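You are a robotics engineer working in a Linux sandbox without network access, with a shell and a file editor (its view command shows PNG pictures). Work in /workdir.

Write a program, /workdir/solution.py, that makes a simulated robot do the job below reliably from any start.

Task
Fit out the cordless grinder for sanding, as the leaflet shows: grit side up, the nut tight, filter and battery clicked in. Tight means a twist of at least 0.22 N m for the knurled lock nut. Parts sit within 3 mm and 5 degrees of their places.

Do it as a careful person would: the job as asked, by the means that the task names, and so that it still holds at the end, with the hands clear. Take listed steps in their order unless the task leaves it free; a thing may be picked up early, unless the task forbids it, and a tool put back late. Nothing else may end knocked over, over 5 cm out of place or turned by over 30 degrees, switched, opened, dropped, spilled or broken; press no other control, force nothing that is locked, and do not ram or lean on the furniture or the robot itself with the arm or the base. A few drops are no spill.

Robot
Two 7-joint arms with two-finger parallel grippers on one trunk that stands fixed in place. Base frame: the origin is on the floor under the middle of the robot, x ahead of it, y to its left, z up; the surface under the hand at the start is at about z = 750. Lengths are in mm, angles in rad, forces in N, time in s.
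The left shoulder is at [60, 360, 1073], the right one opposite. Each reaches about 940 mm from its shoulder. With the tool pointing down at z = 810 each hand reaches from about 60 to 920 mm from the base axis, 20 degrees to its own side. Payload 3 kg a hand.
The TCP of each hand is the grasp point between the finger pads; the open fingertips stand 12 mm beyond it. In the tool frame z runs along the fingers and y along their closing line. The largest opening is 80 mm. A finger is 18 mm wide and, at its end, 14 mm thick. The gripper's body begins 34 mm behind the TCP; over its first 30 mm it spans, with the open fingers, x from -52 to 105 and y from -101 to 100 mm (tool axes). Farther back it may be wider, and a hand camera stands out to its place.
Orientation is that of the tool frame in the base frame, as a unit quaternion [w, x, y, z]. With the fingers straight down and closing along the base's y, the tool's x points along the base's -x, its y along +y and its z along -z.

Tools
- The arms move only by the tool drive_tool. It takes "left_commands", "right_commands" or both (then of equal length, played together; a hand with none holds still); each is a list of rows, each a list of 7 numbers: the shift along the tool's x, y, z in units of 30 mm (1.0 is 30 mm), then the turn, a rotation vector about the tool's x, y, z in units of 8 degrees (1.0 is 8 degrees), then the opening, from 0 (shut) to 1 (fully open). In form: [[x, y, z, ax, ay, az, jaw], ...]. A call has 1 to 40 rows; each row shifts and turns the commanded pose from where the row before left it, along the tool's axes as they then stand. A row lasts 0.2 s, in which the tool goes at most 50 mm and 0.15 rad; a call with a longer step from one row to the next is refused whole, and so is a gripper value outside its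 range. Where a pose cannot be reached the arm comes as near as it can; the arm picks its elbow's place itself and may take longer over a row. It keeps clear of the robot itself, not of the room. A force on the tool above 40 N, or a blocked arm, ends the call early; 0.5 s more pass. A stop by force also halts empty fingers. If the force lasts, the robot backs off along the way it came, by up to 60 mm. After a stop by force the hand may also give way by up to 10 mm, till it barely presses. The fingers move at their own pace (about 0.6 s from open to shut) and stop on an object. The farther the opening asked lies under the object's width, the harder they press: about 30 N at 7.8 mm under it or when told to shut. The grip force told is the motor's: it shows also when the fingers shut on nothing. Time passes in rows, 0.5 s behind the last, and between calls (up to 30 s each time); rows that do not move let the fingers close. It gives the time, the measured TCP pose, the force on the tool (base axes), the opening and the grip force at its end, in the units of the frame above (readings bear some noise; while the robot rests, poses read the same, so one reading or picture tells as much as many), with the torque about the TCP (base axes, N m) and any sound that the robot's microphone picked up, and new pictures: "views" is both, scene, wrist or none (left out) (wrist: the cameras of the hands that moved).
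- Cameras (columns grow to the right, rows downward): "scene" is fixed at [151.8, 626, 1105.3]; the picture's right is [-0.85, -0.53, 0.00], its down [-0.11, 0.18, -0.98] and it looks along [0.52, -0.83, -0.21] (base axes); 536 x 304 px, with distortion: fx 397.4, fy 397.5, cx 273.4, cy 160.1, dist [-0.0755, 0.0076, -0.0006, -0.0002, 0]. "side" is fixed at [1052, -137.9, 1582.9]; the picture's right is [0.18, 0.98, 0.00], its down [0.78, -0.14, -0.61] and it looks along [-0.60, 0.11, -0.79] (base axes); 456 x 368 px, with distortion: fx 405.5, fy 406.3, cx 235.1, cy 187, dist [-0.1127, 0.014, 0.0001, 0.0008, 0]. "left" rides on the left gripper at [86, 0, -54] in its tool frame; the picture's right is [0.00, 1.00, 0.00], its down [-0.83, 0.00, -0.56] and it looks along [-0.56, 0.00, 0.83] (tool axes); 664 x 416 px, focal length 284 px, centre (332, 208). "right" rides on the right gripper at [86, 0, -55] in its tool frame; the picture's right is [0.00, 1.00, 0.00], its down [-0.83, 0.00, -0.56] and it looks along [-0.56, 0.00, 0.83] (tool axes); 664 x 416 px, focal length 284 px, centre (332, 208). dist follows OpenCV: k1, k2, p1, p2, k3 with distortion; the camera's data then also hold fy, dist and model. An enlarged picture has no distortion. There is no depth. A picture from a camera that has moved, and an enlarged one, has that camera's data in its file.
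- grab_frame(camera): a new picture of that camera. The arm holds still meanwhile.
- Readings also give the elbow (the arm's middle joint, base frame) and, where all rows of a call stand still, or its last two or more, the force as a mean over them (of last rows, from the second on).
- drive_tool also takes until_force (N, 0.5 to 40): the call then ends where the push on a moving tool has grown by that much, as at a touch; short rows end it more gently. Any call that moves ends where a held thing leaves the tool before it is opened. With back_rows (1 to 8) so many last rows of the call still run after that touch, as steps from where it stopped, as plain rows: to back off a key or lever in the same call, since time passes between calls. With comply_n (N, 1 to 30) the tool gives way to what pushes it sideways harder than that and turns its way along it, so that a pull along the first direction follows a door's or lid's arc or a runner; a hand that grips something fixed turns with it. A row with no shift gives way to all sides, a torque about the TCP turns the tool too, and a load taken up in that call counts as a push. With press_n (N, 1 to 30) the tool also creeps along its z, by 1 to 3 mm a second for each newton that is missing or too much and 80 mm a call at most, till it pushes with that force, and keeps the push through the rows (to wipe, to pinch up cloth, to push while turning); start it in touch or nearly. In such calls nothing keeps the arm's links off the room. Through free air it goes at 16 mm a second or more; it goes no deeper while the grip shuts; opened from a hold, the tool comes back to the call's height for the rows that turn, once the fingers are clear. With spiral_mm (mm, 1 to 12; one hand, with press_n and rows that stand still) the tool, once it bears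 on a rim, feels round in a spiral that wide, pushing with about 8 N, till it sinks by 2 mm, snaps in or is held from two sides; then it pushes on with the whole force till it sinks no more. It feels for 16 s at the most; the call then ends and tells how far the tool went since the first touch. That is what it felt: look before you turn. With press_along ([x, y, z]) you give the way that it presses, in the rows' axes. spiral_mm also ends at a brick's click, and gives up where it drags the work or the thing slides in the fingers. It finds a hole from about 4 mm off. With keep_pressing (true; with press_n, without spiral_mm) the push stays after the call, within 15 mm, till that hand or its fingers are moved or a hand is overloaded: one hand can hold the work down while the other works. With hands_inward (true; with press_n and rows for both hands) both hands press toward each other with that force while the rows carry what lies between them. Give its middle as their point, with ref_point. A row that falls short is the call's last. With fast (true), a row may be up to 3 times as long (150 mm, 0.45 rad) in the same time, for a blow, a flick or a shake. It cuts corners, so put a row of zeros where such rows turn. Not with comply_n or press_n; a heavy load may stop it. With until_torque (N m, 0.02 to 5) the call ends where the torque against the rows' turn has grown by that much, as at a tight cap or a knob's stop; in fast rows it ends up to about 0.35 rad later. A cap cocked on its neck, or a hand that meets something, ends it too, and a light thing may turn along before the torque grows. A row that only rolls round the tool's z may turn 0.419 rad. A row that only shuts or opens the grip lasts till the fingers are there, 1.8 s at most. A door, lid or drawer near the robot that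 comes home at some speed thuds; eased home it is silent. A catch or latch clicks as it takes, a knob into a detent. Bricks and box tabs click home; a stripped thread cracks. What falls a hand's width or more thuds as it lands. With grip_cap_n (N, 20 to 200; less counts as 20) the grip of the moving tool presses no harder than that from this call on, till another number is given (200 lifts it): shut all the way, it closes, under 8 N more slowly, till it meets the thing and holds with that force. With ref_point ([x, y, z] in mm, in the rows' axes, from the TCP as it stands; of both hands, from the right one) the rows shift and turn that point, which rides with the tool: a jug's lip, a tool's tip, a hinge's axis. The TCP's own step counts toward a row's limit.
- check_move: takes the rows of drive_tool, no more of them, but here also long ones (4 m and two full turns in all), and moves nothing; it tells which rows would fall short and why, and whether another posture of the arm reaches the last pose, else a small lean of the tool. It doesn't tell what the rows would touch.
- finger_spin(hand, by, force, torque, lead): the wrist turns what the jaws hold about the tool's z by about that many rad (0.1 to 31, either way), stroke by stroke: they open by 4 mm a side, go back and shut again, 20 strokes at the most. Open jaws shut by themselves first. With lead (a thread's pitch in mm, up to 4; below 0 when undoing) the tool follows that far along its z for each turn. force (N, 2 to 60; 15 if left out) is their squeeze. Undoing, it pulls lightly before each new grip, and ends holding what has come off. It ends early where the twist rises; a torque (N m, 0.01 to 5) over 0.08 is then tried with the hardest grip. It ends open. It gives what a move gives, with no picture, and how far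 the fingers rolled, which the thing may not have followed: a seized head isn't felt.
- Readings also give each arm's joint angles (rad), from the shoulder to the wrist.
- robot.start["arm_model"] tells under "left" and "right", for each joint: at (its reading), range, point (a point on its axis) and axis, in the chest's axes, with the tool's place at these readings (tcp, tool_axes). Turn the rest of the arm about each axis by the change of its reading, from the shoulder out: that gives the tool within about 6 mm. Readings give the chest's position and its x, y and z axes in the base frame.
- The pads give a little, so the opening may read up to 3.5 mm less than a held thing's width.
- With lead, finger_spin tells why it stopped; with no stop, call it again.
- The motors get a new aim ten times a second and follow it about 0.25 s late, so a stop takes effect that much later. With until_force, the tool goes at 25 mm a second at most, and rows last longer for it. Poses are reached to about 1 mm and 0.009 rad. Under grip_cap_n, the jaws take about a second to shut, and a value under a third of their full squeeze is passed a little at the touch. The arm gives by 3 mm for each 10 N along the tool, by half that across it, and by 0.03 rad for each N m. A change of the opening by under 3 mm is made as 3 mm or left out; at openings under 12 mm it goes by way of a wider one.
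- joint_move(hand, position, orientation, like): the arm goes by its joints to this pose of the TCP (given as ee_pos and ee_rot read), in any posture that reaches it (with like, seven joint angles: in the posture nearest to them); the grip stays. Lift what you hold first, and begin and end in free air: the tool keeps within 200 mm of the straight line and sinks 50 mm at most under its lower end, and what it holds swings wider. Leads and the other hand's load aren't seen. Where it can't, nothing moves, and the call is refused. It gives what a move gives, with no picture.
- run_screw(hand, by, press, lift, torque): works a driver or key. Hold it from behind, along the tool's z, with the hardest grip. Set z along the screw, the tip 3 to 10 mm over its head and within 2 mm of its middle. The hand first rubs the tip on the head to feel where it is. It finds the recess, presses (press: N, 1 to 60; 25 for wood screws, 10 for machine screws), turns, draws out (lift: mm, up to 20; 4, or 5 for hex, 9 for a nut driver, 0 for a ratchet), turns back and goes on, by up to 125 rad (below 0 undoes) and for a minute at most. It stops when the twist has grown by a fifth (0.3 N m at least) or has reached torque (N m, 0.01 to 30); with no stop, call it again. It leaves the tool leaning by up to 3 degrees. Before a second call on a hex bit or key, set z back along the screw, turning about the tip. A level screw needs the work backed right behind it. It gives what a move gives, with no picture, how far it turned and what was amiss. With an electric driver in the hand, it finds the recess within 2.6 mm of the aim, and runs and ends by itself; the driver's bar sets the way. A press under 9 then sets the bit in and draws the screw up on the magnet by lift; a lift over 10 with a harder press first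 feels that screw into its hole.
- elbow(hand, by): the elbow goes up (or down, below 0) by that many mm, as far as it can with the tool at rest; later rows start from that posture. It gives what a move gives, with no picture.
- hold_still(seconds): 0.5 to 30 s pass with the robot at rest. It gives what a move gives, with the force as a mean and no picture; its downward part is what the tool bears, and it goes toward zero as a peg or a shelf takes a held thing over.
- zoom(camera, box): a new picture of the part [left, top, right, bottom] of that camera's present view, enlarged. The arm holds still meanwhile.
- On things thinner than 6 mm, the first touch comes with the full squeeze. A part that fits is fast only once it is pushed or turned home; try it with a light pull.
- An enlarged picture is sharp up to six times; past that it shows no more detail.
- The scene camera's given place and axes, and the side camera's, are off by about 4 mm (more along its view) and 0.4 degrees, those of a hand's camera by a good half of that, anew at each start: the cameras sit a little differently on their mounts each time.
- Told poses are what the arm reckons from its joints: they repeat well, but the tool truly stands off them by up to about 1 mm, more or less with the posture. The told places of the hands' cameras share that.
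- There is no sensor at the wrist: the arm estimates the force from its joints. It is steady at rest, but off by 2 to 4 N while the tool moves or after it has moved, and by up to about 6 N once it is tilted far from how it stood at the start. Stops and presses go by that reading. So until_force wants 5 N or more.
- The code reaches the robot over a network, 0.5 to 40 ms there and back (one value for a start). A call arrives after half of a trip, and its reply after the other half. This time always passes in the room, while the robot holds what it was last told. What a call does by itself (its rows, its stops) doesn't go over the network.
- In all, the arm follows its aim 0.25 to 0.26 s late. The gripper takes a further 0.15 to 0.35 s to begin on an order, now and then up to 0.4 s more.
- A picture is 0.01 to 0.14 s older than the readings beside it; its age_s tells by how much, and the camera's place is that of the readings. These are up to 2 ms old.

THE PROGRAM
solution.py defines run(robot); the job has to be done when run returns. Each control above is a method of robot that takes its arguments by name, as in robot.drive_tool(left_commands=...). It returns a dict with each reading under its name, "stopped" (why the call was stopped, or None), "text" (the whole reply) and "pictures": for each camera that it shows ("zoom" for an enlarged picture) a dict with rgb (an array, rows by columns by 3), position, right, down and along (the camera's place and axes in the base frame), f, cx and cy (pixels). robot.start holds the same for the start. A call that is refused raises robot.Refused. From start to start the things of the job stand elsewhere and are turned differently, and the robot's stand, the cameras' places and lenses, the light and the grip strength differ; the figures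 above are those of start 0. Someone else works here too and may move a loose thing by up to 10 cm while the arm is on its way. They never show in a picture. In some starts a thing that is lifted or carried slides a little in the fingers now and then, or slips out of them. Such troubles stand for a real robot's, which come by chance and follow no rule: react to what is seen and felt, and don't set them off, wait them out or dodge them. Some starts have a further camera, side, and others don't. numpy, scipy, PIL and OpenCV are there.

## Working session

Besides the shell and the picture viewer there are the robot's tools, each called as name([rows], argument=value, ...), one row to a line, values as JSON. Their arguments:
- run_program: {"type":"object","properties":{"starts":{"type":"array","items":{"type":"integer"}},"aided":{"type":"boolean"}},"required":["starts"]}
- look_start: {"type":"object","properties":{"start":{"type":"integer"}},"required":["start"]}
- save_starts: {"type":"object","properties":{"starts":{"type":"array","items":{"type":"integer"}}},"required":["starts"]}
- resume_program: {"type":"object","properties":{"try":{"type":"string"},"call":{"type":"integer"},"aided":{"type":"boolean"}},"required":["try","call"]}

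Start 0 reads:
clock: 0.0
left_ee_pos: [636.2, 217.3, 1043.2]
left_ee_rot: [0.0, 0.001, 1.0, 0.0]
left_force: [0.0, 0.0, 0.0]
left_torque: [0.0, 0.0, 0.0]
left_opening: 79.9
left_grasp_force: 0.0
left_joint angles: [0.166, 0.161, 0.08, 1.937, -0.014, 1.044, 0.251]
left_elbow: [189.0, 331.9, 1371.8]
right_ee_pos: [483.0, -239.6, 1073.8]
right_ee_rot: [0.0, 0.0, 1.0, 0.0]
right_force: [0.0, 0.0, 0.0]
right_torque: [0.0, 0.0, 0.0]
right_opening: 79.9
right_grasp_force: 0.1
right_joint angles: [0.124, -0.328, 0.145, 2.412, 0.054, 1.056, 0.234]
right_elbow: [34.1, -351.1, 1398.0]
chest position: [-0.1, 0.1, 1073.1]
chest axes: [[1.0, -0.0002, 0.0], [0.0002, 1.0, 0.0], [0.0, 0.0, 1.0]]
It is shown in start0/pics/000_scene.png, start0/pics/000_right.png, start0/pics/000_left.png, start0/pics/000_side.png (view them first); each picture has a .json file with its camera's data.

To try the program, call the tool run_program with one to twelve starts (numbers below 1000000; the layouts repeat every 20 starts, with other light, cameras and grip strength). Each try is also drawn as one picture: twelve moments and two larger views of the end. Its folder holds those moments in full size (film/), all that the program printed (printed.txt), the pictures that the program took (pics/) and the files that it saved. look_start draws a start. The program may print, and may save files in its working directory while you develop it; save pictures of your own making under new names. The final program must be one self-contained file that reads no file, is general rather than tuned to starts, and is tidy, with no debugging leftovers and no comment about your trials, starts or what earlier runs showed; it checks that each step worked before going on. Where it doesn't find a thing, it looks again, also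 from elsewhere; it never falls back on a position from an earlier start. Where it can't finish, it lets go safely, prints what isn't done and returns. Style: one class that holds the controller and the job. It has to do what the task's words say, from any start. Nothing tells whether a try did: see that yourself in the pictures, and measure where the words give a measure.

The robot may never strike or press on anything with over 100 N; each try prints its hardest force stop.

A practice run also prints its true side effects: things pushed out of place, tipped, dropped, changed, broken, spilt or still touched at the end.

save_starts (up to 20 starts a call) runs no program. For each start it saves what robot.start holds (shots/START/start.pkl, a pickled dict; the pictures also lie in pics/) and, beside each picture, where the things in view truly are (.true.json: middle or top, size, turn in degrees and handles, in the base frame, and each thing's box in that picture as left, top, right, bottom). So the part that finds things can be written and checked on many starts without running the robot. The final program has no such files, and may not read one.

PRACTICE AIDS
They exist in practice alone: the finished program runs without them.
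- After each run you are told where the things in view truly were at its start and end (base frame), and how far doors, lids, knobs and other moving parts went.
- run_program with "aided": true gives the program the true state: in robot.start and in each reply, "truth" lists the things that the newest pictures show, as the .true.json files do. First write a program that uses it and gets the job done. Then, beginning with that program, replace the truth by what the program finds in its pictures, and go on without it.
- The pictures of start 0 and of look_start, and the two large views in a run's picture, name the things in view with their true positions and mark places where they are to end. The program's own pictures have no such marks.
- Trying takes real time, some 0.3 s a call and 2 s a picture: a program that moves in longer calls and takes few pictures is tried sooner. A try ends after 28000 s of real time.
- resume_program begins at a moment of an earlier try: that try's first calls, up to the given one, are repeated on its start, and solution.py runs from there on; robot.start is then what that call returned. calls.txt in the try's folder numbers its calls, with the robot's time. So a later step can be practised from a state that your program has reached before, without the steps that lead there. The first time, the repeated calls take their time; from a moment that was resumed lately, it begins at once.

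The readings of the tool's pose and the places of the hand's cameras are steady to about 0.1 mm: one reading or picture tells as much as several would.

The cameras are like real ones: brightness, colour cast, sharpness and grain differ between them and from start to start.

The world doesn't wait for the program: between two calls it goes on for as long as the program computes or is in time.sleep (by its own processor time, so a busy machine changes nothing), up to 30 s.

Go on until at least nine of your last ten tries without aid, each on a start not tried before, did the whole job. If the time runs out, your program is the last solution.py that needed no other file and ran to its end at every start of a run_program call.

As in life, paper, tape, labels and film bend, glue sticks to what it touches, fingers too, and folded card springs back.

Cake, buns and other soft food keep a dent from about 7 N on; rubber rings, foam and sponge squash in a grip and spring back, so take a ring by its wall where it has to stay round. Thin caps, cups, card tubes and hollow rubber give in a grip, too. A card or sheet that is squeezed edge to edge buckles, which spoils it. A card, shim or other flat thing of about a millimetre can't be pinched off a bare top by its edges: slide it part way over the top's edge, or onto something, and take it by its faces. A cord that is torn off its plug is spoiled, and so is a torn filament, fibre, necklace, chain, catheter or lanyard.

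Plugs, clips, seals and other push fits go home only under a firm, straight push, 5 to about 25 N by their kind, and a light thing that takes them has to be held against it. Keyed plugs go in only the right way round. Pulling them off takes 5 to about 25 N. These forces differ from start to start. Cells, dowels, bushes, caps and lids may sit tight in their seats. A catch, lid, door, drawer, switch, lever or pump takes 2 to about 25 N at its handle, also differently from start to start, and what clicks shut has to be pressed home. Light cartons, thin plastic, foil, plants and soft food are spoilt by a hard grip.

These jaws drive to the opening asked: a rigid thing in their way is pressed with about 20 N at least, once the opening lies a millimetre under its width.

```bash
cd /workdir; ls -laR . | head -50; cat start0/pics/*.json; nproc; free -g; python3 -c "import cv2, scipy, numpy; print(cv2.__version__, scipy.__version__, numpy.__version__)"
```

```text
.:
total 16
drwxr-xr-x  4 agent agent 4096 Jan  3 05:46 .
drwxr-xr-x 22 root  root  4096 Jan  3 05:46 ..
drwxr-xr-x  2 agent agent 4096 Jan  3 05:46 pics
drwxr-xr-x  3 agent agent 4096 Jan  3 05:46 start0

./pics:
total 8
drwxr-xr-x 2 agent agent 4096 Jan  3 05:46 .
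drwxr-xr-x 4 agent agent 4096 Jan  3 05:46 ..

./start0:
total 12
drwxr-xr-x 3 agent agent 4096 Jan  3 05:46 .
drwxr-xr-x 4 agent agent 4096 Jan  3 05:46 ..
drwxr-xr-x 2 agent agent 4096 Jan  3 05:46 pics

./start0/pics:
total 1356
drwxr-xr-x 2 agent agent   4096 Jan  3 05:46 .
drwxr-xr-x 3 agent agent   4096 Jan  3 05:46 ..
-rw-r--r-- 1 agent agent    193 Jan  1  1970 000_left.json
-rw-r--r-- 1 agent agent 436584 Jan  1  1970 000_left.png
-rw-r--r-- 1 agent agent    194 Jan  1  1970 000_right.json
-rw-r--r-- 1 agent agent 384147 Jan  1  1970 000_right.png
-rw-r--r-- 1 agent agent    276 Jan  1  1970 000_scene.json
-rw-r--r-- 1 agent agent 261325 Jan  1  1970 000_scene.png
-rw-r--r-- 1 agent agent    274 Jan  1  1970 000_side.json
-rw-r--r-- 1 agent agent 274778 Jan  1  1970 000_side.png
{"position": [550.3, 217.8, 1097.5], "right": [0.0021, 1.0, -0.0003], "down": [0.8271, -0.0016, 0.562], "along": [0.562, -0.0015, -0.8271], "f": 284.1, "cx": 332.0, "cy": 208.0, "age_s": 0.016}{"position": [398.3, -240.4, 1128.7], "right": [0.0003, 1.0, 0.0007], "down": [0.8268, -0.0006, 0.5624], "along": [0.5624, 0.0005, -0.8268], "f": 284.1, "cx": 332.0, "cy": 208.0, "age_s": 0.025}{"position": [151.8, 626.0, 1105.3], "right": [-0.8466, -0.5323, 0.0], "down": [-0.1129, 0.1795, -0.9773], "along": [0.5202, -0.8273, -0.212], "f": 397.4, "cx": 273.4, "cy": 160.1, "fy": 397.5, "dist": [-0.0755, 0.0076, -0.0006, -0.0002, 0], "model": "radial", "age_s": 0.055}{"position": [1052.0, -137.9, 1582.9], "right": [0.1753, 0.9845, 0.0], "down": [0.7823, -0.1393, -0.6071], "along": [-0.5977, 0.1064, -0.7946], "f": 405.5, "cx": 235.1, "cy": 187.0, "fy": 406.3, "dist": [-0.1127, 0.014, 0.0001, 0.0008, 0], "model": "radial", "age_s": 0.075}2
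               total        used        free      shared  buff/cache   available
Mem:               3           0           3           0           0           3
Swap:              0           0           0
4.12.0 1.16.1 2.3.5
```

View /workdir/start0/pics/000_scene.png

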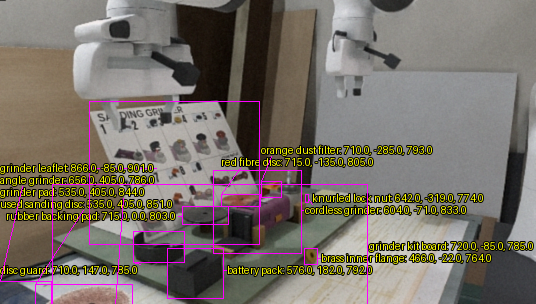

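View /workdir/start0/pics/000_right.png

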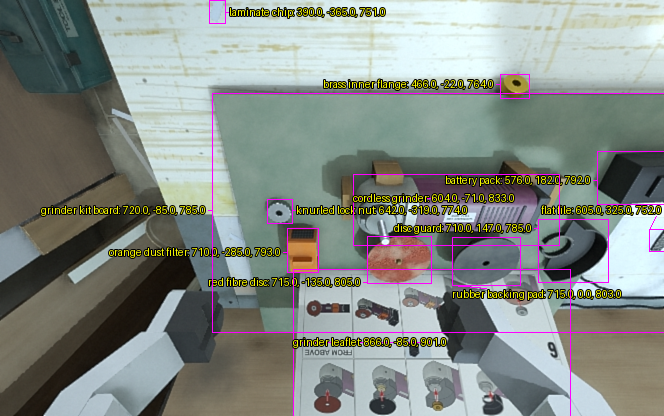

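View /workdir/start0/pics/000_left.png

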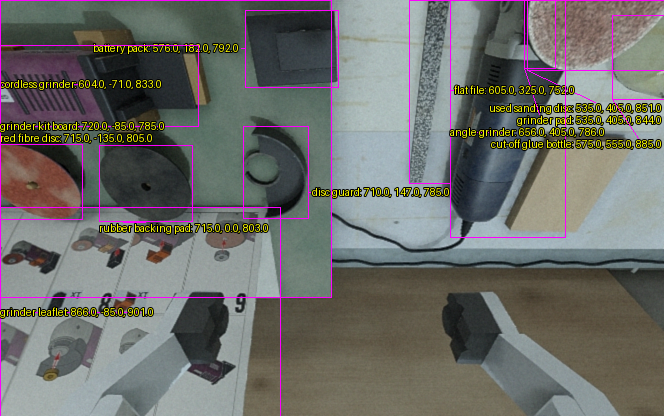

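View /workdir/start0/pics/000_side.png

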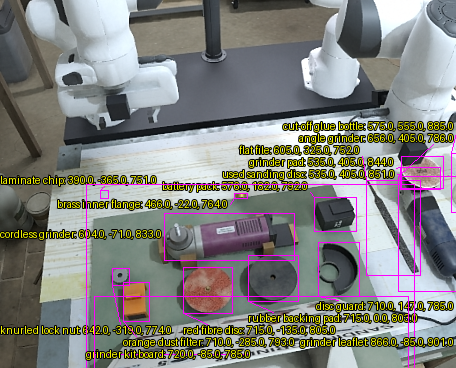

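save_starts(starts=[0,1,2,3,4,5,6,7,8,9,10,11,12,13,14,15,16,17,18,19])

```text
shots/0: start.pkl, pics/000_scene.true.json, pics/000_right.true.json, pics/000_left.true.json, pics/000_side.true.json
shots/1: start.pkl, pics/000_scene.true.json, pics/000_right.true.json, pics/000_left.true.json, pics/000_side.true.json
shots/2: start.pkl, pics/000_scene.true.json, pics/000_right.true.json, pics/000_left.true.json, pics/000_side.true.json
shots/3: start.pkl, pics/000_scene.true.json, pics/000_right.true.json, pics/000_left.true.json, pics/000_side.true.json
shots/4: start.pkl, pics/000_scene.true.json, pics/000_right.true.json, pics/000_left.true.json, pics/000_side.true.json
shots/5: start.pkl, pics/000_scene.true.json, pics/000_right.true.json, pics/000_left.true.json, pics/000_side.true.json
shots/6: start.pkl, pics/000_scene.true.json, pics/000_right.true.json, pics/000_left.true.json, pics/000_side.true.json
shots/7: start.pkl, pics/000_scene.true.json, pics/000_right.true.json, pics/000_left.true.json, pics/000_side.true.json
shots/8: start.pkl, pics/000_scene.true.json, pics/000_right.true.json, pics/000_left.true.json, pics/000_side.true.json
shots/9: start.pkl, pics/000_scene.true.json, pics/000_right.true.json, pics/000_left.true.json, pics/000_side.true.json
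shots/10: start.pkl, pics/000_scene.true.json, pics/000_right.true.json, pics/000_left.true.json, pics/000_side.true.json
shots/11: start.pkl, pics/000_scene.true.json, pics/000_right.true.json, pics/000_left.true.json, pics/000_side.true.json
shots/12: start.pkl, pics/000_scene.true.json, pics/000_right.true.json, pics/000_left.true.json, pics/000_side.true.json
shots/13: start.pkl, pics/000_scene.true.json, pics/000_right.true.json, pics/000_left.true.json, pics/000_side.true.json
shots/14: start.pkl, pics/000_scene.true.json, pics/000_right.true.json, pics/000_left.true.json, pics/000_side.true.json
shots/15: start.pkl, pics/000_scene.true.json, pics/000_right.true.json, pics/000_left.true.json, pics/000_side.true.json
shots/16: start.pkl, pics/000_scene.true.json, pics/000_right.true.json, pics/000_left.true.json, pics/000_side.true.json
shots/17: start.pkl, pics/000_scene.true.json, pics/000_right.true.json, pics/000_left.true.json, pics/000_side.true.json
shots/18: start.pkl, pics/000_scene.true.json, pics/000_right.true.json, pics/000_left.true.json, pics/000_side.true.json
shots/19: start.pkl, pics/000_scene.true.json, pics/000_right.true.json, pics/000_left.true.json, pics/000_side.true.json
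```

```bash
cd /workdir; ls -R shots/0; cat shots/0/pics/000_side.true.json; echo; python3 -c "
import pickle
s=pickle.load(open('shots/0/start.pkl','rb'))
for k,v in s.items():
    if k=='pictures':
        for c,p in v.items(): print(c,{a:(b if a!='rgb' else b.shape) for a,b in p.items()})
    else: print(k,':',v)
"
```

```text
shots/0:
pics
start.pkl

shots/0/pics:
000_left.json
000_left.png
000_left.true.json
000_right.json
000_right.png
000_right.true.json
000_scene.json
000_scene.png
000_scene.true.json
000_side.json
000_side.png
000_side.true.json
{"time_s": 0.0, "things": [{"name": "disc guard", "centre": [710.0, 147.0, 785.0], "size": [81.0, 116.0, 34.0], "yaw": -90.0, "tilt": 0, "foot_top_z": [768.0, 802.0], "box": [318, 242, 359, 296]}, {"name": "brass inner flange", "centre": [466.0, -22.0, 764.0], "size": [30.0, 30.0, 9.0], "yaw": 73.0, "tilt": 56, "foot_top_z": [745.0, 783.0], "box": [234, 193, 247, 198]}, {"name": "rubber backing pad", "centre": [715.0, 0.0, 803.0], "size": [100.0, 100.0, 14.0], "yaw": -90.0, "tilt": 0, "foot_top_z": [796.0, 810.0], "box": [248, 255, 298, 301]}, {"name": "red fibre disc", "centre": [715.0, -135.0, 805.0], "size": [100.0, 100.0, 2.0], "yaw": -90.0, "tilt": 0, "foot_top_z": [804.0, 805.0], "box": [183, 267, 232, 313]}, {"name": "knurled lock nut", "centre": [642.0, -319.0, 774.0], "size": [36.0, 36.0, 12.0], "yaw": 103.0, "tilt": 0, "foot_top_z": [768.0, 780.0], "box": [112, 268, 129, 285]}, {"name": "orange dust filter", "centre": [710.0, -285.0, 793.0], "size": [44.0, 64.0, 49.0], "yaw": -90.0, "tilt": 0, "foot_top_z": [768.0, 817.0], "box": [123, 282, 149, 321]}, {"name": "battery pack", "centre": [576.0, 182.0, 792.0], "size": [48.0, 56.0, 76.0], "yaw": 100.0, "tilt": 90, "foot_top_z": [768.0, 816.0], "box": [314, 197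, 356, 231]}, {"name": "used sanding disc", "centre": [535.0, 405.0, 851.0], "size": [100.0, 100.0, 1.0], "yaw": -90.0, "tilt": 0, "foot_top_z": [851.0, 852.0], "box": [401, 156, 443, 188]}, {"name": "grinder pad", "centre": [535.0, 405.0, 844.0], "moves": "turns", "axis": [0.0, 0.0, 1.0], "pivot": [535.0, 405.0, 842.0], "now": 0.0, "shut_open": [0.0, 360.0], "box": [400, 167, 440, 189]}, {"name": "flat file", "centre": [605.0, 325.0, 752.0], "size": [270.0, 20.0, 4.0], "yaw": 3.0, "tilt": 0, "foot_top_z": [750.0, 754.0], "box": [366, 180, 420, 275]}, {"name": "angle grinder", "centre": [656.0, 405.0, 786.0], "size": [306.0, 63.0, 73.0], "yaw": 180.0, "tilt": 180, "foot_top_z": [750.0, 823.0], "box": [398, 176, 468, 291]}, {"name": "cordless grinder", "centre": [604.0, -71.0, 833.0], "size": [282.0, 62.0, 109.0], "yaw": -90.0, "tilt": 0, "foot_top_z": [778.0, 887.0], "box": [164, 213, 294, 260]}, {"name": "laminate chip", "centre": [390.0, -365.0, 751.0], "size": [25.0, 10.0, 1.0], "yaw": -30.0, "tilt": 0, "foot_top_z": [750.0, 751.0], "box": [100, 190, 108, 198]}, {"name": "cut-off glue bottle", "centre": [575.0, 555.0, 885.0], "size": [88.0, 85.0, 270.0], "yaw": -90.0, "tilt": 0, "foot_top_z": [750.0, 1020.0], "box": [451, 153, 477, 212]}, {"name": "grinder kit board", "centre": [720.0, -85.0, 785.0], "size": [600.0, 490.0, 70.0], "yaw": -90.0, "tilt": 0, "foot_top_z": [750.0, 820.0], "box": [86, 184, 414, 385]}, {"name": "grinder leaflet", "centre": [866.0, -85.0, 901.0], "size": [420.0, 193.0, 265.0], "yaw": -90.0, "tilt": 0, "foot_top_z": [768.0, 1033.0], "box": [94, 296, 408, 385]}]}
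stopped : None
text : clock: 0.0
left_ee_pos: [636.2, 217.3, 1043.2]
left_ee_rot: [0.0, 0.001, 1.0, 0.0]
left_force: [0.0, 0.0, 0.0]
left_torque: [0.0, 0.0, 0.0]
left_opening: 79.9
left_grasp_force: 0.0
left_joint angles: [0.166, 0.161, 0.08, 1.937, -0.014, 1.044, 0.251]
left_elbow: [189.0, 331.9, 1371.8]
right_ee_pos: [483.0, -239.6, 1073.8]
right_ee_rot: [0.0, 0.0, 1.0, 0.0]
right_force: [0.0, 0.0, 0.0]
right_torque: [0.0, 0.0, 0.0]
right_opening: 79.9
right_grasp_force: 0.1
right_joint angles: [0.124, -0.328, 0.145, 2.412, 0.054, 1.056, 0.234]
right_elbow: [34.1, -351.1, 1398.0]
chest position: [-0.1, 0.1, 1073.1]
chest axes: [[1.0, -0.0002, 0.0], [0.0002, 1.0, 0.0], [0.0, 0.0, 1.0]]
clock : 0.0
left_ee_pos : [636.2, 217.3, 1043.2]
left_ee_rot : [0.0, 0.001, 1.0, 0.0]
left_force : [0.0, 0.0, 0.0]
left_torque : [0.0, 0.0, 0.0]
left_opening : 79.9
left_grasp_force : 0.0
left_joint angles : [0.166, 0.161, 0.08, 1.937, -0.014, 1.044, 0.251]
left_elbow : [189.0, 331.9, 1371.8]
right_ee_pos : [483.0, -239.6, 1073.8]
right_ee_rot : [0.0, 0.0, 1.0, 0.0]
right_force : [0.0, 0.0, 0.0]
right_torque : [0.0, 0.0, 0.0]
right_opening : 79.9
right_grasp_force : 0.1
right_joint angles : [0.124, -0.328, 0.145, 2.412, 0.054, 1.056, 0.234]
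right_elbow : [34.1, -351.1, 1398.0]
chest position : [-0.1, 0.1, 1073.1]
chest axes : [[1.0, -0.0002, 0.0], [0.0002, 1.0, 0.0], [0.0, 0.0, 1.0]]
scene {'position': array([ 151.8,  626. , 1105.3]), 'right': array([-0.8466, -0.5323,  0.    ]), 'down': array([-0.1129,  0.1795, -0.9773]), 'along': array([ 0.5202, -0.8273, -0.212 ]), 'f': 397.4, 'cx': 273.4, 'cy': 160.1, 'fy': 397.5, 'dist': array([-0.0755,  0.0076, -0.0006, -0.0002,  0.    ]), 'model': 'radial', 'age_s': 0.055, 'rgb': (304, 536, 3)}
right {'position': array([ 398.3, -240.4, 1128.7]), 'right': array([3.e-04, 1.e+00, 7.e-04]), 'down': array([ 8.268e-01, -6.000e-04,  5.624e-01]), 'along': array([ 5.624e-01,  5.000e-04, -8.268e-01]), 'f': 284.1, 'cx': 332.0, 'cy': 208.0, 'age_s': 0.025, 'rgb': (416, 664, 3)}
left {'position': array([ 550.3,  217.8, 1097.5]), 'right': array([ 2.1e-03,  1.0e+00, -3.0e-04]), 'down': array([ 0.8271, -0.0016,  0.562 ]), 'along': array([ 0.562 , -0.0015, -0.8271]), 'f': 284.1, 'cx': 332.0, 'cy': 208.0, 'age_s': 0.016, 'rgb': (416, 664, 3)}
side {'position': array([1052. , -137.9, 1582.9]), 'right': array([0.1753, 0.9845, 0.    ]), 'down': array([ 0.7823, -0.1393, -0.6071]), 'along': array([-0.5977,  0.1064, -0.7946]), 'f': 405.5, 'cx': 235.1, 'cy': 187.0, 'fy': 406.3, 'dist': array([-1.127e-01,  1.400e-02,  1.000e-04,  8.000e-04,  0.000e+00]), 'model': 'radial', 'age_s': 0.075, 'rgb': (368, 456, 3)}
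arm_model : {'left': {'at': [0.16598, 0.16127, 0.08046, 1.93662, -0.01414, 1.04406, 0.25063], 'range': [[-2.86234, 2.86234], [-1.72788, 1.72788], [-2.86234, 2.86234], [0.10472, 3.03687], [-2.86234, 2.86234], [-0.57596, 3.12414], [-3.64774, 2.07694]], 'point': [[60.0, 360.0, 0.0], [60.0, 360.0, 0.0], [110.0, 351.6, 311.9], [189.0, 331.7, 298.7], [550.9, 239.5, 177.0], [550.9, 239.5, 177.0], [636.1, 217.4, 70.1]], 'axis': [[0.0, 0.0, -1.0], [0.1652, 0.9863, 0.0], [-0.1583, 0.0265, -0.987], [0.2428, 0.97, -0.0129], [-0.8371, 0.2163, 0.5025], [0.2498, 0.9683, -0.0006], [0.0, 0.0006, 1.0]], 'slides': [False, False, False, False, False, False, False], 'tcp': [636.1, 217.3, -29.9], 'tool_axes': [[-1.0, 0.0019, 0.0], [0.0019, 1.0, -0.0006], [0.0, -0.0006, -1.0]]}, 'right': {'at': [0.12392, -0.32899, 0.14434, 2.41222, 0.05358, 1.05575, 0.2344], 'range': [[-2.86234, 2.86234], [-1.72788, 1.72788], [-2.86234, 2.86234], [0.10472, 3.03687], [-2.86234, 2.86234], [-0.57596, 3.12414], [-3.64774, 2.07694]], 'point': [[60.0, -360.0, 0.0], [60.0, -360.0, 0.0], [-41.3, -372.6, 299.1], [33.9, -351.3, 325.4], [397.4, -260.0, 208.0], [397.4, -260.0, 208.0], [483.0, -239.5, 101.0]], 'axis': [[0.0, 0.0, 1.0], [-0.1237, 0.9923, 0.0], [-0.3206, -0.0399, 0.9464], [-0.2575, 0.9652, -0.0465], [0.8465, 0.2021, -0.4926], [-0.2321, 0.9727, 0.0002], [0.0, 0.0002, -1.0]], 'slides': [False, False, False, False, False, False, False], 'tcp': [483.0, -239.5, 1.0], 'tool_axes': [[-1.0, 0.0002, 0.0], [0.0002, 1.0, 0.0002], [0.0, 0.0002, -1.0]]}}
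```

```bash
cd /workdir; mkdir -p tools; cat > tools/truth.py <<'E'
import json,glob,sys,pickle
def truth(s):
    T={}
    for f in glob.glob(f'/workdir/shots/{s}/pics/*.true.json'):
        for t in json.load(open(f))['things']:
            T[t['name']]=t
    return T
if __name__=='__main__':
  for s in map(int,sys.argv[1:]):
    T=truth(s)
    st=pickle.load(open(f'/workdir/shots/{s}/start.pkl','rb'))
    print('==',s,st['left_ee_pos'],st['right_ee_pos'],st['chest position'],list(st['pictures']))
    for n in ['grinder kit board','cordless grinder','grinder leaflet','disc guard','brass inner flange','rubber backing pad','red fibre disc','knurled lock nut','orange dust filter','battery pack']:
        t=T.pop(n,None)
        if t: print('  ',n[:18].ljust(18),[int(x) for x in t['centre']],t['size'] if s==0 else '',int(t['yaw']),t['tilt'],[int(x) for x in t['foot_top_z']])
        else: print('  ',n,None)
    print('   others',[(n,[int(x) for x in t['centre']]) for n,t in T.items()] if s<3 else list(T))
E
python3 tools/truth.py $(seq 0 19)
```

```text
== 0 [636.2, 217.3, 1043.2] [483.0, -239.6, 1073.8] [-0.1, 0.1, 1073.1] ['scene', 'right', 'left', 'side']
   grinder kit board  [720, -85, 785] [600.0, 490.0, 70.0] -90 0 [750, 820]
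   cordless grinder   [604, -71, 833] [282.0, 62.0, 109.0] -90 0 [778, 887]
   grinder leaflet    [866, -85, 901] [420.0, 193.0, 265.0] -90 0 [768, 1033]
   disc guard         [710, 147, 785] [81.0, 116.0, 34.0] -90 0 [768, 802]
   brass inner flange [466, -22, 764] [30.0, 30.0, 9.0] 73 56 [745, 783]
   rubber backing pad [715, 0, 803] [100.0, 100.0, 14.0] -90 0 [796, 810]
   red fibre disc     [715, -135, 805] [100.0, 100.0, 2.0] -90 0 [804, 805]
   knurled lock nut   [642, -319, 774] [36.0, 36.0, 12.0] 103 0 [768, 780]
   orange dust filter [710, -285, 793] [44.0, 64.0, 49.0] -90 0 [768, 817]
   battery pack       [576, 182, 792] [48.0, 56.0, 76.0] 100 90 [768, 816]
   others [('used sanding disc', [535, 405, 851]), ('grinder pad', [535, 405, 844]), ('flat file', [605, 325, 752]), ('angle grinder', [656, 405, 786]), ('laminate chip', [390, -365, 751]), ('cut-off glue bottle', [575, 555, 885])]
== 1 [530.9, 309.7, 1106.8] [569.5, -198.8, 1047.9] [-0.0, -0.0, 1072.8] ['scene', 'right', 'left', 'side']
   grinder kit board  [720, -85, 785]  -90 0 [750, 820]
   cordless grinder   [604, -71, 833]  -90 0 [778, 887]
   grinder leaflet None
   disc guard         [688, 264, 770]  152 14 [736, 803]
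   brass inner flange [449, -310, 754]  130 0 [750, 759]
   rubber backing pad [715, 0, 803]  -90 0 [796, 810]
   red fibre disc     [715, -135, 805]  -90 0 [804, 805]
   knurled lock nut   [692, -223, 774]  76 0 [768, 780]
   orange dust filter [710, -285, 793]  -90 0 [768, 817]
   battery pack       [572, 237, 787]  90 105 [750, 823]
   others [('glue spreader', [575, 555, 1021]), ('used sanding disc', [535, 405, 851]), ('grinder pad', [535, 405, 844]), ('cut-off glue bottle', [575, 555, 885]), ('angle grinder', [656, 405, 786]), ('flat file', [605, 325, 752]), ('grinder switch', [633, 439, 780])]
== 2 [489.9, 320.0, 1101.2] [424.9, -567.6, 1066.6] [-0.1, 0.1, 1073.0] ['scene', 'right', 'left', 'side']
   grinder kit board None
   cordless grinder   [604, 79, 833]  -90 0 [778, 887]
   grinder leaflet None
   disc guard         [710, 297, 785]  -90 0 [768, 802]
   brass inner flange [521, -192, 772]  108 0 [768, 777]
   rubber backing pad [715, 150, 803]  -90 0 [796, 810]
   red fibre disc     [715, 15, 805]  -90 0 [804, 805]
   knurled lock nut   [630, -136, 774]  57 0 [768, 780]
   orange dust filter [710, -135, 793]  -90 0 [768, 817]
   battery pack       [647, 402, 784]  90 83 [750, 818]
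   others [('used sanding disc', [535, 555, 851]), ('grinder pad', [535, 555, 844]), ('flat file', [605, 475, 752]), ('glue spreader', [575, 705, 1021]), ('angle grinder', [656, 555, 786])]
== 3 [490.8, 472.5, 1134.6] [562.4, -37.3, 1109.7] [0.1, 0.0, 1073.2] ['scene', 'right', 'left', 'side']
   grinder kit board  [770, 115, 785]  -90 0 [750, 820]
   cordless grinder   [654, 129, 833]  -90 0 [778, 887]
   grinder leaflet None
   disc guard         [726, 375, 785]  -165 0 [768, 802]
   brass inner flange [555, 207, 772]  3 0 [768, 777]
   rubber backing pad [765, 200, 803]  -90 0 [796, 810]
   red fibre disc     [765, 65, 805]  -90 0 [804, 805]
   knurled lock nut   [688, -88, 774]  -112 0 [768, 780]
   orange dust filter [760, -85, 792]  -90 0 [768, 817]
   battery pack       [615, 347, 806]  -90 0 [768, 844]
   others ['used sanding disc', 'glue spreader', 'grinder pad', 'laminate chip', 'cut-off glue bottle', 'angle grinder', 'flat file']
== 4 [548.5, 210.7, 1043.3] [570.3, -218.1, 1103.2] [-0.1, -0.0, 1073.0] ['scene', 'right', 'left', 'side']
   grinder kit board  [720, -85, 785]  -90 0 [750, 820]
   cordless grinder   [604, -71, 833]  -90 0 [778, 887]
   grinder leaflet    [866, -85, 901]  -90 0 [768, 1033]
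   disc guard         [710, 147, 785]  -90 0 [768, 802]
   brass inner flange [539, -24, 772]  80 0 [768, 777]
   rubber backing pad [715, 0, 803]  -90 0 [796, 810]
   red fibre disc     [715, -135, 805]  -90 0 [804, 805]
   knurled lock nut   [676, -211, 774]  2 0 [768, 780]
   orange dust filter [710, -285, 793]  -90 0 [768, 817]
   battery pack       [595, 251, 774]  80 90 [750, 798]
   others ['used sanding disc', 'grinder pad', 'flat file', 'angle grinder', 'glue spreader', 'cut-off glue bottle']
== 5 [560.6, 351.6, 1085.7] [591.9, -123.3, 1098.0] [0.1, 0.1, 1073.0] ['scene', 'right', 'left', 'side']
   grinder kit board  [770, 15, 785]  -90 0 [750, 820]
   cordless grinder   [654, 29, 833]  -90 0 [778, 887]
   grinder leaflet None
   disc guard         [686, 362, 768]  64 14 [739, 797]
   brass inner flange [499, -138, 754]  157 180 [750, 759]
   rubber backing pad [765, 100, 803]  -90 0 [796, 810]
   red fibre disc     [765, -35, 805]  -90 0 [804, 805]
   knurled lock nut   [682, -175, 774]  -51 0 [768, 780]
   orange dust filter [760, -185, 793]  -90 0 [768, 817]
   battery pack       [615, 247, 806]  -90 0 [768, 844]
   others ['used sanding disc', 'grinder pad', 'glue spreader', 'flat file', 'angle grinder', 'cut-off glue bottle', 'grinder switch']
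== 6 [627.3, 308.8, 1100.5] [616.2, -292.2, 1149.7] [-0.1, 0.1, 1072.9] ['scene', 'right', 'left', 'side']
   grinder kit board None
   cordless grinder   [604, -71, 833]  -90 0 [778, 887]
   grinder leaflet None
   disc guard         [692, 247, 771]  -5 14 [739, 803]
   brass inner flange [537, 38, 772]  -94 0 [768, 777]
   rubber backing pad [715, 0, 803]  -90 0 [796, 810]
   red fibre disc     [715, -135, 805]  -90 0 [804, 805]
   knurled lock nut   [676, -225, 774]  58 0 [768, 780]
   orange dust filter [710, -285, 793]  -90 0 [768, 817]
   battery pack       [600, 277, 778]  93 90 [750, 806]
   others ['glue spreader', 'used sanding disc', 'grinder pad', 'angle grinder', 'cut-off glue bottle', 'grinder switch', 'flat file', 'laminate chip']
== 7 [466.7, 218.5, 1099.7] [650.1, -239.4, 1047.0] [0.0, -0.1, 1073.1] ['scene', 'right', 'left', 'side']
   grinder kit board  [720, -85, 785]  -90 0 [750, 820]
   cordless grinder   [604, -71, 833]  -90 0 [778, 887]
   grinder leaflet    [866, -85, 901]  -90 0 [768, 1033]
   disc guard         [710, 147, 785]  -90 0 [768, 802]
   brass inner flange [443, -348, 754]  110 0 [750, 759]
   rubber backing pad [715, 0, 803]  -90 0 [796, 810]
   red fibre disc     [715, -135, 805]  -90 0 [804, 805]
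   knurled lock nut   [718, -228, 774]  -110 0 [768, 780]
   orange dust filter [710, -285, 792]  -90 0 [768, 817]
   battery pack       [594, 197, 792]  107 90 [768, 816]
   others ['used sanding disc', 'grinder pad', 'laminate chip', 'glue spreader', 'flat file', 'angle grinder']
== 8 [480.7, 419.1, 1124.3] [427.6, -562.7, 1052.6] [-0.1, -0.1, 1073.1] ['scene', 'right', 'left', 'side']
   grinder kit board None
   cordless grinder None
   grinder leaflet None
   disc guard         [710, 297, 785]  -90 0 [768, 802]
   brass inner flange [441, 147, 754]  -27 0 [750, 759]
   rubber backing pad [715, 150, 803]  -90 0 [796, 810]
   red fibre disc     [715, 15, 805]  -90 0 [804, 805]
   knurled lock nut   [571, -99, 774]  -23 0 [768, 780]
   orange dust filter [710, -135, 793]  -90 0 [768, 817]
   battery pack       [652, 405, 783]  60 90 [750, 817]
   others ['used sanding disc', 'grinder pad', 'glue spreader', 'cut-off glue bottle', 'angle grinder', 'flat file', 'grinder switch', 'laminate chip']
== 9 [491.3, 262.5, 1110.3] [507.0, -177.2, 1135.4] [0.1, -0.0, 1073.0] ['scene', 'right', 'left', 'side']
   grinder kit board None
   cordless grinder   [604, 29, 833]  -90 0 [778, 887]
   grinder leaflet None
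   disc guard         [663, 296, 785]  -180 0 [768, 802]
   brass inner flange [443, -10, 754]  172 0 [750, 759]
   rubber backing pad [715, 100, 803]  -90 0 [796, 810]
   red fibre disc     [715, -35, 805]  -90 0 [804, 805]
   knurled lock nut   [636, -158, 774]  147 0 [768, 780]
   orange dust filter [710, -185, 792]  -90 0 [768, 817]
   battery pack       [565, 269, 792]  -141 90 [768, 816]
   others ['used sanding disc', 'grinder pad', 'glue spreader', 'laminate chip', 'flat file', 'angle grinder']
== 10 [487.8, 223.8, 1078.2] [518.1, -163.8, 1091.7] [-0.0, -0.0, 1073.0] ['scene', 'right', 'left', 'side']
   grinder kit board  [770, -35, 785]  -90 0 [750, 820]
   cordless grinder   [654, -21, 833]  -90 0 [778, 887]
   grinder leaflet None
   disc guard         [760, 197, 785]  -90 0 [768, 802]
   brass inner flange [507, -97, 754]  177 0 [750, 759]
   rubber backing pad [765, 50, 803]  -90 0 [796, 810]
   red fibre disc     [765, -85, 805]  -90 0 [804, 805]
   knurled lock nut   [620, -227, 774]  -78 0 [768, 780]
   orange dust filter [760, -235, 793]  -90 0 [768, 817]
   battery pack       [634, 281, 788]  90 113 [750, 825]
   others ['used sanding disc', 'grinder pad', 'laminate chip', 'flat file', 'glue spreader', 'angle grinder']
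== 11 [520.8, 282.4, 1120.0] [603.6, -177.6, 1103.9] [0.1, -0.1, 1073.0] ['scene', 'right', 'left', 'side']
   grinder kit board  [720, -35, 785]  -90 0 [750, 820]
   cordless grinder   [604, -21, 833]  -90 0 [778, 887]
   grinder leaflet    [866, -35, 901]  -90 0 [768, 1033]
   disc guard         [710, 197, 785]  -90 0 [768, 802]
   brass inner flange [552, -294, 772]  109 0 [768, 777]
   rubber backing pad [715, 50, 803]  -90 0 [796, 810]
   red fibre disc     [715, -85, 805]  -90 0 [804, 805]
   knurled lock nut   [610, -250, 774]  -90 0 [768, 780]
   orange dust filter [710, -235, 793]  -90 0 [768, 817]
   battery pack       [692, 294, 785]  90 80 [750, 820]
   others ['used sanding disc', 'grinder pad', 'glue spreader', 'flat file', 'angle grinder', 'cut-off glue bottle']
== 12 [654.1, 213.2, 1056.8] [514.1, -207.7, 1051.2] [-0.0, -0.1, 1072.9] ['scene', 'right', 'left', 'side']
   grinder kit board  [720, -85, 785]  -90 0 [750, 820]
   cordless grinder   [604, -71, 833]  -90 0 [778, 887]
   grinder leaflet None
   disc guard         [580, 239, 774]  93 10 [750, 798]
   brass inner flange [491, -279, 772]  -45 0 [768, 777]
   rubber backing pad [715, 0, 803]  -90 0 [796, 810]
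   red fibre disc     [715, -135, 805]  -90 0 [804, 805]
   knurled lock nut   [640, -252, 774]  -164 0 [768, 780]
   orange dust filter [710, -285, 793]  -90 0 [768, 817]
   battery pack       [565, 147, 806]  -90 0 [768, 844]
   others ['used sanding disc', 'grinder pad', 'flat file', 'angle grinder', 'glue spreader', 'cut-off glue bottle', 'laminate chip']
== 13 [581.9, 363.1, 1083.0] [551.3, -179.6, 1077.8] [0.0, -0.2, 1073.1] ['scene', 'right', 'left', 'side']
   grinder kit board  [720, 15, 785]  -90 0 [750, 820]
   cordless grinder   [604, 29, 833]  -90 0 [778, 887]
   grinder leaflet None
   disc guard         [710, 247, 785]  -90 0 [768, 802]
   brass inner flange [438, -175, 754]  7 0 [750, 759]
   rubber backing pad [715, 100, 803]  -90 0 [796, 810]
   red fibre disc     [715, -35, 805]  -90 0 [804, 805]
   knurled lock nut   [620, -162, 774]  -69 0 [768, 780]
   orange dust filter [710, -185, 792]  -90 0 [768, 817]
   battery pack       [565, 247, 806]  -90 0 [768, 844]
   others ['used sanding disc', 'grinder pad', 'angle grinder', 'flat file', 'grinder switch', 'cut-off glue bottle', 'laminate chip']
== 14 [589.8, 328.4, 1144.6] [569.4, -182.9, 1113.6] [0.2, -0.1, 1072.8] ['scene', 'right', 'left', 'side']
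   grinder kit board  [720, -35, 785]  -90 0 [750, 820]
   cordless grinder   [604, -21, 833]  -90 0 [778, 887]
   grinder leaflet None
   disc guard         [672, 233, 785]  148 0 [768, 802]
   brass inner flange [489, -238, 772]  59 0 [768, 777]
   rubber backing pad [715, 50, 803]  -90 0 [796, 810]
   red fibre disc     [715, -85, 805]  -90 0 [804, 805]
   knurled lock nut   [633, -200, 774]  155 0 [768, 780]
   orange dust filter [710, -235, 792]  -90 0 [768, 817]
   battery pack       [565, 197, 806]  -90 0 [768, 844]
   others ['glue spreader', 'used sanding disc', 'grinder pad', 'cut-off glue bottle', 'angle grinder', 'flat file', 'grinder switch']
== 15 [538.4, 222.6, 1085.7] [613.7, -200.0, 1116.1] [-0.1, -0.1, 1072.9] ['scene', 'right', 'left', 'side']
   grinder kit board  [770, -35, 785]  -90 0 [750, 820]
   cordless grinder   [654, -21, 833]  -90 0 [778, 887]
   grinder leaflet    [916, -35, 901]  -90 0 [768, 1033]
   disc guard         [662, 292, 774]  -92 24 [742, 807]
   brass inner flange [493, -62, 754]  -47 0 [750, 759]
   rubber backing pad [765, 50, 803]  -90 0 [796, 810]
   red fibre disc     [765, -85, 805]  -90 0 [804, 805]
   knurled lock nut   [660, -250, 774]  -90 0 [768, 780]
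   orange dust filter [760, -235, 793]  -90 0 [768, 817]
   battery pack       [654, 188, 792]  -159 90 [768, 816]
   others ['used sanding disc', 'grinder pad', 'flat file', 'glue spreader', 'angle grinder', 'laminate chip']
== 16 [542.1, 321.9, 1053.2] [588.3, -172.4, 1099.8] [-0.1, -0.1, 1073.0] ['scene', 'right', 'left', 'side']
   grinder kit board  [770, -35, 785]  -90 0 [750, 820]
   cordless grinder   [654, -21, 833]  -90 0 [778, 887]
   grinder leaflet None
   disc guard         [723, 222, 785]  -156 0 [768, 802]
   brass inner flange [568, -171, 772]  -61 0 [768, 777]
   rubber backing pad [765, 50, 803]  -90 0 [796, 810]
   red fibre disc     [765, -85, 805]  -90 0 [804, 805]
   knurled lock nut   [641, -216, 774]  93 0 [768, 780]
   orange dust filter [760, -235, 792]  -90 0 [768, 817]
   battery pack       [615, 197, 806]  -90 0 [768, 844]
   others ['used sanding disc', 'grinder pad', 'glue spreader', 'flat file', 'angle grinder', 'cut-off glue bottle', 'laminate chip']
== 17 [569.0, 182.3, 1118.8] [547.7, -181.4, 1052.6] [0.1, -0.1, 1072.8] ['scene', 'right', 'left', 'side']
   grinder kit board  [720, -85, 785]  -90 0 [750, 820]
   cordless grinder   [604, -71, 833]  -90 0 [778, 887]
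   grinder leaflet    [866, -85, 901]  -90 0 [768, 1033]
   disc guard         [710, 147, 785]  -90 0 [768, 802]
   brass inner flange [437, -192, 754]  162 0 [750, 759]
   rubber backing pad [715, 0, 803]  -90 0 [796, 810]
   red fibre disc     [715, -135, 805]  -90 0 [804, 805]
   knurled lock nut   [628, -280, 774]  169 0 [768, 780]
   orange dust filter [710, -285, 793]  -90 0 [768, 817]
   battery pack       [618, 250, 782]  82 90 [750, 815]
   others ['used sanding disc', 'grinder pad', 'glue spreader', 'flat file', 'angle grinder', 'laminate chip']
== 18 [409.9, 327.5, 1077.8] [602.2, -50.1, 1137.9] [0.1, -0.1, 1072.9] ['scene', 'right', 'left', 'side']
   grinder kit board  [770, 115, 785]  -90 0 [750, 820]
   cordless grinder   [654, 129, 833]  -90 0 [778, 887]
   grinder leaflet None
   disc guard         [760, 347, 785]  -90 0 [768, 802]
   brass inner flange [510, 68, 754]  -55 0 [750, 759]
   rubber backing pad [765, 200, 803]  -90 0 [796, 810]
   red fibre disc     [765, 65, 805]  -90 0 [804, 805]
   knurled lock nut   [632, -64, 774]  -170 0 [768, 780]
   orange dust filter [760, -85, 793]  -90 0 [768, 817]
   battery pack       [658, 362, 792]  166 90 [768, 816]
   others ['used sanding disc', 'grinder pad', 'laminate chip']
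== 19 [538.0, 384.4, 1064.7] [628.8, -103.8, 1135.5] [0.1, -0.0, 1073.1] ['scene', 'right', 'left', 'side']
   grinder kit board None
   cordless grinder   [604, 29, 833]  -90 0 [778, 887]
   grinder leaflet    [866, 15, 901]  -90 0 [768, 1033]
   disc guard         [710, 247, 785]  -90 0 [768, 802]
   brass inner flange [504, -223, 772]  -132 0 [768, 777]
   rubber backing pad [715, 100, 803]  -90 0 [796, 810]
   red fibre disc     [715, -35, 805]  -90 0 [804, 805]
   knurled lock nut   [585, -166, 774]  29 0 [768, 780]
   orange dust filter [710, -185, 792]  -90 0 [768, 817]
   battery pack       [581, 284, 792]  10 90 [768, 816]
   others ['used sanding disc', 'grinder pad', 'glue spreader', 'angle grinder', 'flat file', 'cut-off glue bottle', 'laminate chip']
```

```bash
cd /workdir; mkdir -p dev; cat > dev/base.py <<'E'
import numpy as np, cv2, pickle, json
from scipy.spatial.transform import Rotation as Rot
np.set_printoptions(precision=2, suppress=True, linewidth=160)
DOWN = np.array([[-1.,0,0],[0,1,0],[0,0,-1]])
def rz(d): return Rot.from_euler('z',d,degrees=True).as_matrix()
def ry(d): return Rot.from_euler('y',d,degrees=True).as_matrix()
def rx(d): return Rot.from_euler('x',d,degrees=True).as_matrix()
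def q2R(q): return Rot.from_quat([q[1],q[2],q[3],q[0]]).as_matrix()
def R2q(R):
    q=Rot.from_matrix(R).as_quat(); return [q[3],q[0],q[1],q[2]]
class B:
    def __init__(s,robot):
        s.r=robot; s.last=robot.start
        s.jaw={h:min(1,robot.start[h+'_opening']/80) for h in('left','right')}
        s.n=0
    def call(s,name,**k):
        r=getattr(s.r,name)(**k)
        if 'left_ee_pos' in r: s.last=r
        if r.get('stopped'): print('STOP',name,r['stopped'])
        return r
    def pose(s,h): return np.array(s.last[h+'_ee_pos'],float), q2R(s.last[h+'_ee_rot'])
    def rows(s,h,p,R,jaw=None,step=45,astep=0.14,frm=None):
        p0,R0=frm or s.pose(h)
        if R is None: R=R0
        if jaw is not None: s.jaw[h]=jaw/80
        p=np.array(p,float)
        rv=Rot.from_matrix(R0.T@R).as_rotvec()
        n=max(1,int(np.ceil(max(np.linalg.norm(p-p0)/step,np.linalg.norm(rv)/astep))))
        out=[]
        for i in range(n):
            Ri=R0@Rot.from_rotvec(rv*i/n).as_matrix()
            out.append([*map(float,Ri.T@(p-p0)/n/30),*map(float,np.degrees(rv/n)/8),float(s.jaw[h])])
        return out
    def move(s,h,p,R=None,jaw=None,step=45,astep=0.14,**k):
        rows=s.rows(h,p,R,jaw,step,astep)
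        for i in range(0,len(rows),40):
            r=s.call('drive_tool',**{h+'_commands':rows[i:i+40]},**k)
            if r['stopped']: break
        return r
    def grip(s,h,mm,n=1,**k):
        s.jaw[h]=mm/80
        return s.call('drive_tool',**{h+'_commands':[[0]*6+[mm/80]]*n},**k)
    def snap(s,cam,name,box=None):
        r=s.call('grab_frame',camera=cam) if box is None else s.call('zoom',camera=cam,box=[int(b) for b in box])
        p=r['pictures'][cam if box is None else 'zoom']
        cv2.imwrite(name+'.png',p['rgb'][:,:,::-1])
        d=dict(p); d['truth']=r.get('truth'); d['read']={k:v for k,v in s.last.items() if k not in('pictures','truth')}
        pickle.dump(d,open(name+'.pkl','wb'))
        return p
    def st(s,h,tag=''):
        l=s.last; print(tag,'t',l['clock'],h,l[h+'_ee_pos'],'F',l[h+'_force'],'T',l[h+'_torque'],'o',l[h+'_opening'],'g',l[h+'_grasp_force'],l.get('sound',''),l['stopped'] or '')
    def look(s,h,target,dist,R):
        along=R@np.array([-.562,0,.827]); cam=np.array(target)-along*dist
        return s.move(h,cam-R@np.array([86,0,-55.]),R)
E
cat > dev/e1.py <<'E'
def run(robot):
    b=B(robot)
    h='right'
    R=ry(-25)@DOWN
    r=b.move(h,[600,-85,1060],R); print(r['text']); print([k for k in r])
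    p=b.snap(h,'leaf')
    for i,box in enumerate([[130,60,340,200],[320,60,530,200],[130,190,340,330],[320,190,530,330]]):
        p=b.snap(h,'leaf%d'%i,box); print({k:(v if k!='rgb' else v.shape) for k,v in p.items()})
    print(b.last['text'])
E
cat dev/base.py dev/e1.py > solution.py
```

```text
(no output)
```

run_program(starts=[0], aided=true)

```text
start 0: the program ran to its end; ended at 2 s after 6 calls; force stops 0; side effects: none; picture: runs/002_start0/film.png
truly, at the start (base frame, mm): disc guard middle [710.0, 147.0, 785.0], turned -90.0 degrees; brass inner flange middle [466.0, -22.0, 764.0], turned 73.0 degrees; rubber backing pad middle [715.0, 0.0, 803.0], turned -90.0 degrees; red fibre disc middle [715.0, -135.0, 805.0], turned -90.0 degrees; knurled lock nut middle [642.0, -319.0, 774.0], turned 103.0 degrees; orange dust filter middle [710.0, -285.0, 793.0], turned -90.0 degrees; battery pack middle [576.0, 182.0, 792.0], turned 100.0 degrees; used sanding disc middle [535.0, 405.0, 851.0], turned -90.0 degrees; grinder pad middle [535.0, 405.0, 844.0], turned to 0.0 degrees (shut 0.0, open 360.0); flat file middle [605.0, 325.0, 752.0], turned 3.0 degrees; angle grinder middle [656.0, 405.0, 786.0], turned 180.0 degrees; cordless grinder middle [604.0, -71.0, 833.0], turned -90.0 degrees; laminate chip middle [390.0, -365.0, 751.0], turned -30.0 degrees; cut-off glue bottle middle [575.0, 555.0, 885.0], turned -90.0 degrees; grinder kit board middle [720.0, -85.0, 785.0], turned -90.0 degrees; grinder leaflet middle [866.0, -85.0, 901.0], turned -90.0 degrees
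truly, at the end (base frame, mm): disc guard middle [710.0, 147.0, 785.0], turned -90.0 degrees; brass inner flange middle [466.0, -22.0, 764.0], turned 73.0 degrees; rubber backing pad middle [715.0, 0.0, 803.0], turned -90.0 degrees; red fibre disc middle [715.0, -135.0, 805.0], turned -90.0 degrees; knurled lock nut middle [642.0, -319.0, 774.0], turned 103.0 degrees; orange dust filter middle [710.0, -285.0, 793.0], turned -90.0 degrees; battery pack middle [576.0, 182.0, 792.0], turned 100.0 degrees; cordless grinder middle [604.0, -71.0, 833.0], turned -90.0 degrees; used sanding disc middle [535.0, 405.0, 851.0], turned -90.0 degrees; grinder pad middle [535.0, 405.0, 844.0], turned to 0.0 degrees (shut 0.0, open 360.0); flat file middle [605.0, 325.0, 752.0], turned 3.0 degrees; grinder kit board middle [720.0, -85.0, 785.0], turned -90.0 degrees; angle grinder middle [656.0, 405.0, 786.0], turned 180.0 degrees; grinder leaflet middle [866.0, -85.0, 901.0], turned -90.0 degrees; cut-off glue bottle middle [575.0, 555.0, 885.0], turned -90.0 degrees; plywood block middle [745.0, 532.0, 759.0], turned -2.0 degrees
truly, parts that move: grinder pad turns from 0 (shut) to 360 (open) degrees: 0 at the start, 0 to 0 on the way, 0 at the end
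 [0.215, -0.001, 0.977, -0.001]
right_force: [1.1, -1.9, -1.6]
right_torque: [0.16, 0.1, 0.17]
right_opening: 79.9
right_grasp_force: 0.0
right_joint angles: [0.15, 0.037, 0.346, 2.176, -0.396, 0.581, 0.787]
right_elbow: [143.9, -319.0, 1386.0]
right joints allow a turn about the tool's z of: [1.222, -4.363]
chest position: [-0.4, -0.1, 1073.1]
chest axes: [[1.0, 0.0, 0.0003], [0.0, 1.0, 0.0002], [-0.0003, -0.0002, 1.0]]
['stopped', 'text', 'clock', 'left_ee_pos', 'left_ee_rot', 'left_force', 'left_torque', 'left_opening', 'left_grasp_force', 'left_joint angles', 'left_elbow', 'right_ee_pos', 'right_ee_rot', 'right_force', 'right_torque', 'right_opening', 'right_grasp_force', 'right_joint angles', 'right_elbow', "right joints allow a turn about the tool's z of", 'chest position', 'chest axes', 'truth', 'pictures']
{'position': array([ 500. ,  -85.6, 1074.5]), 'right': array([-0.,  1.,  0.]), 'down': array([0.52, 0.  , 0.86]), 'along': array([ 0.86,  0.  , -0.52]), 'f': 844.3, 'cx': 620.2, 'cy': 439.8, 'age_s': 0.036, 'rgb': (416, 664, 3)}
{'position': array([ 500. ,  -85.5, 1074.3]), 'right': array([-0.,  1.,  0.]), 'down': array([0.52, 0.  , 0.86]), 'along': array([ 0.86,  0.  , -0.52]), 'f': 844.3, 'cx': 55.7, 'cy': 439.8, 'age_s': 0.02, 'rgb': (416, 664, 3)}
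{'position': array([ 500. ,  -85.6, 1074.3]), 'right': array([-0.,  1.,  0.]), 'down': array([0.51, 0.  , 0.86]), 'along': array([ 0.86,  0.  , -0.51]), 'f': 844.3, 'cx': 620.2, 'cy': 53.5, 'age_s': 0.026, 'rgb': (416, 664, 3)}
{'position': array([ 500. ,  -85.8, 1074.3]), 'right': array([-0.,  1.,  0.]), 'down': array([0.51, 0.  , 0.86]), 'along': array([ 0.86,  0.  , -0.51]), 'f': 844.3, 'cx': 55.7, 'cy': 53.5, 'age_s': 0.033, 'rgb': (416, 664, 3)}
clock: 1.6
left_ee_pos: [635.9, 217.2, 1043.5]
left_ee_rot: [0.0, 0.001, 1.0, 0.0]
left_force: [1.9, -2.4, 2.6]
left_torque: [0.22, 0.27, 0.06]
left_opening: 79.9
left_grasp_force: 0.0
left_joint angles: [0.166, 0.161, 0.08, 1.937, -0.014, 1.044, 0.25]
left_elbow: [189.0, 331.9, 1371.8]
right_ee_pos: [599.6, -84.7, 1060.9]
right_ee_rot: [0.215, -0.001, 0.977, -0.001]
right_force: [1.1, -1.9, -1.6]
right_torque: [0.16, 0.1, 0.17]
right_opening: 79.9
right_grasp_force: 0.0
right_joint angles: [0.15, 0.037, 0.346, 2.176, -0.396, 0.581, 0.787]
right_elbow: [143.9, -319.0, 1386.0]
right joints allow a turn about the tool's z of: [1.222, -4.363]
chest position: [-0.4, -0.1, 1073.1]
chest axes: [[1.0, 0.0, 0.0003], [0.0, 1.0, 0.0002], [-0.0003, -0.0002, 1.0]]
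```

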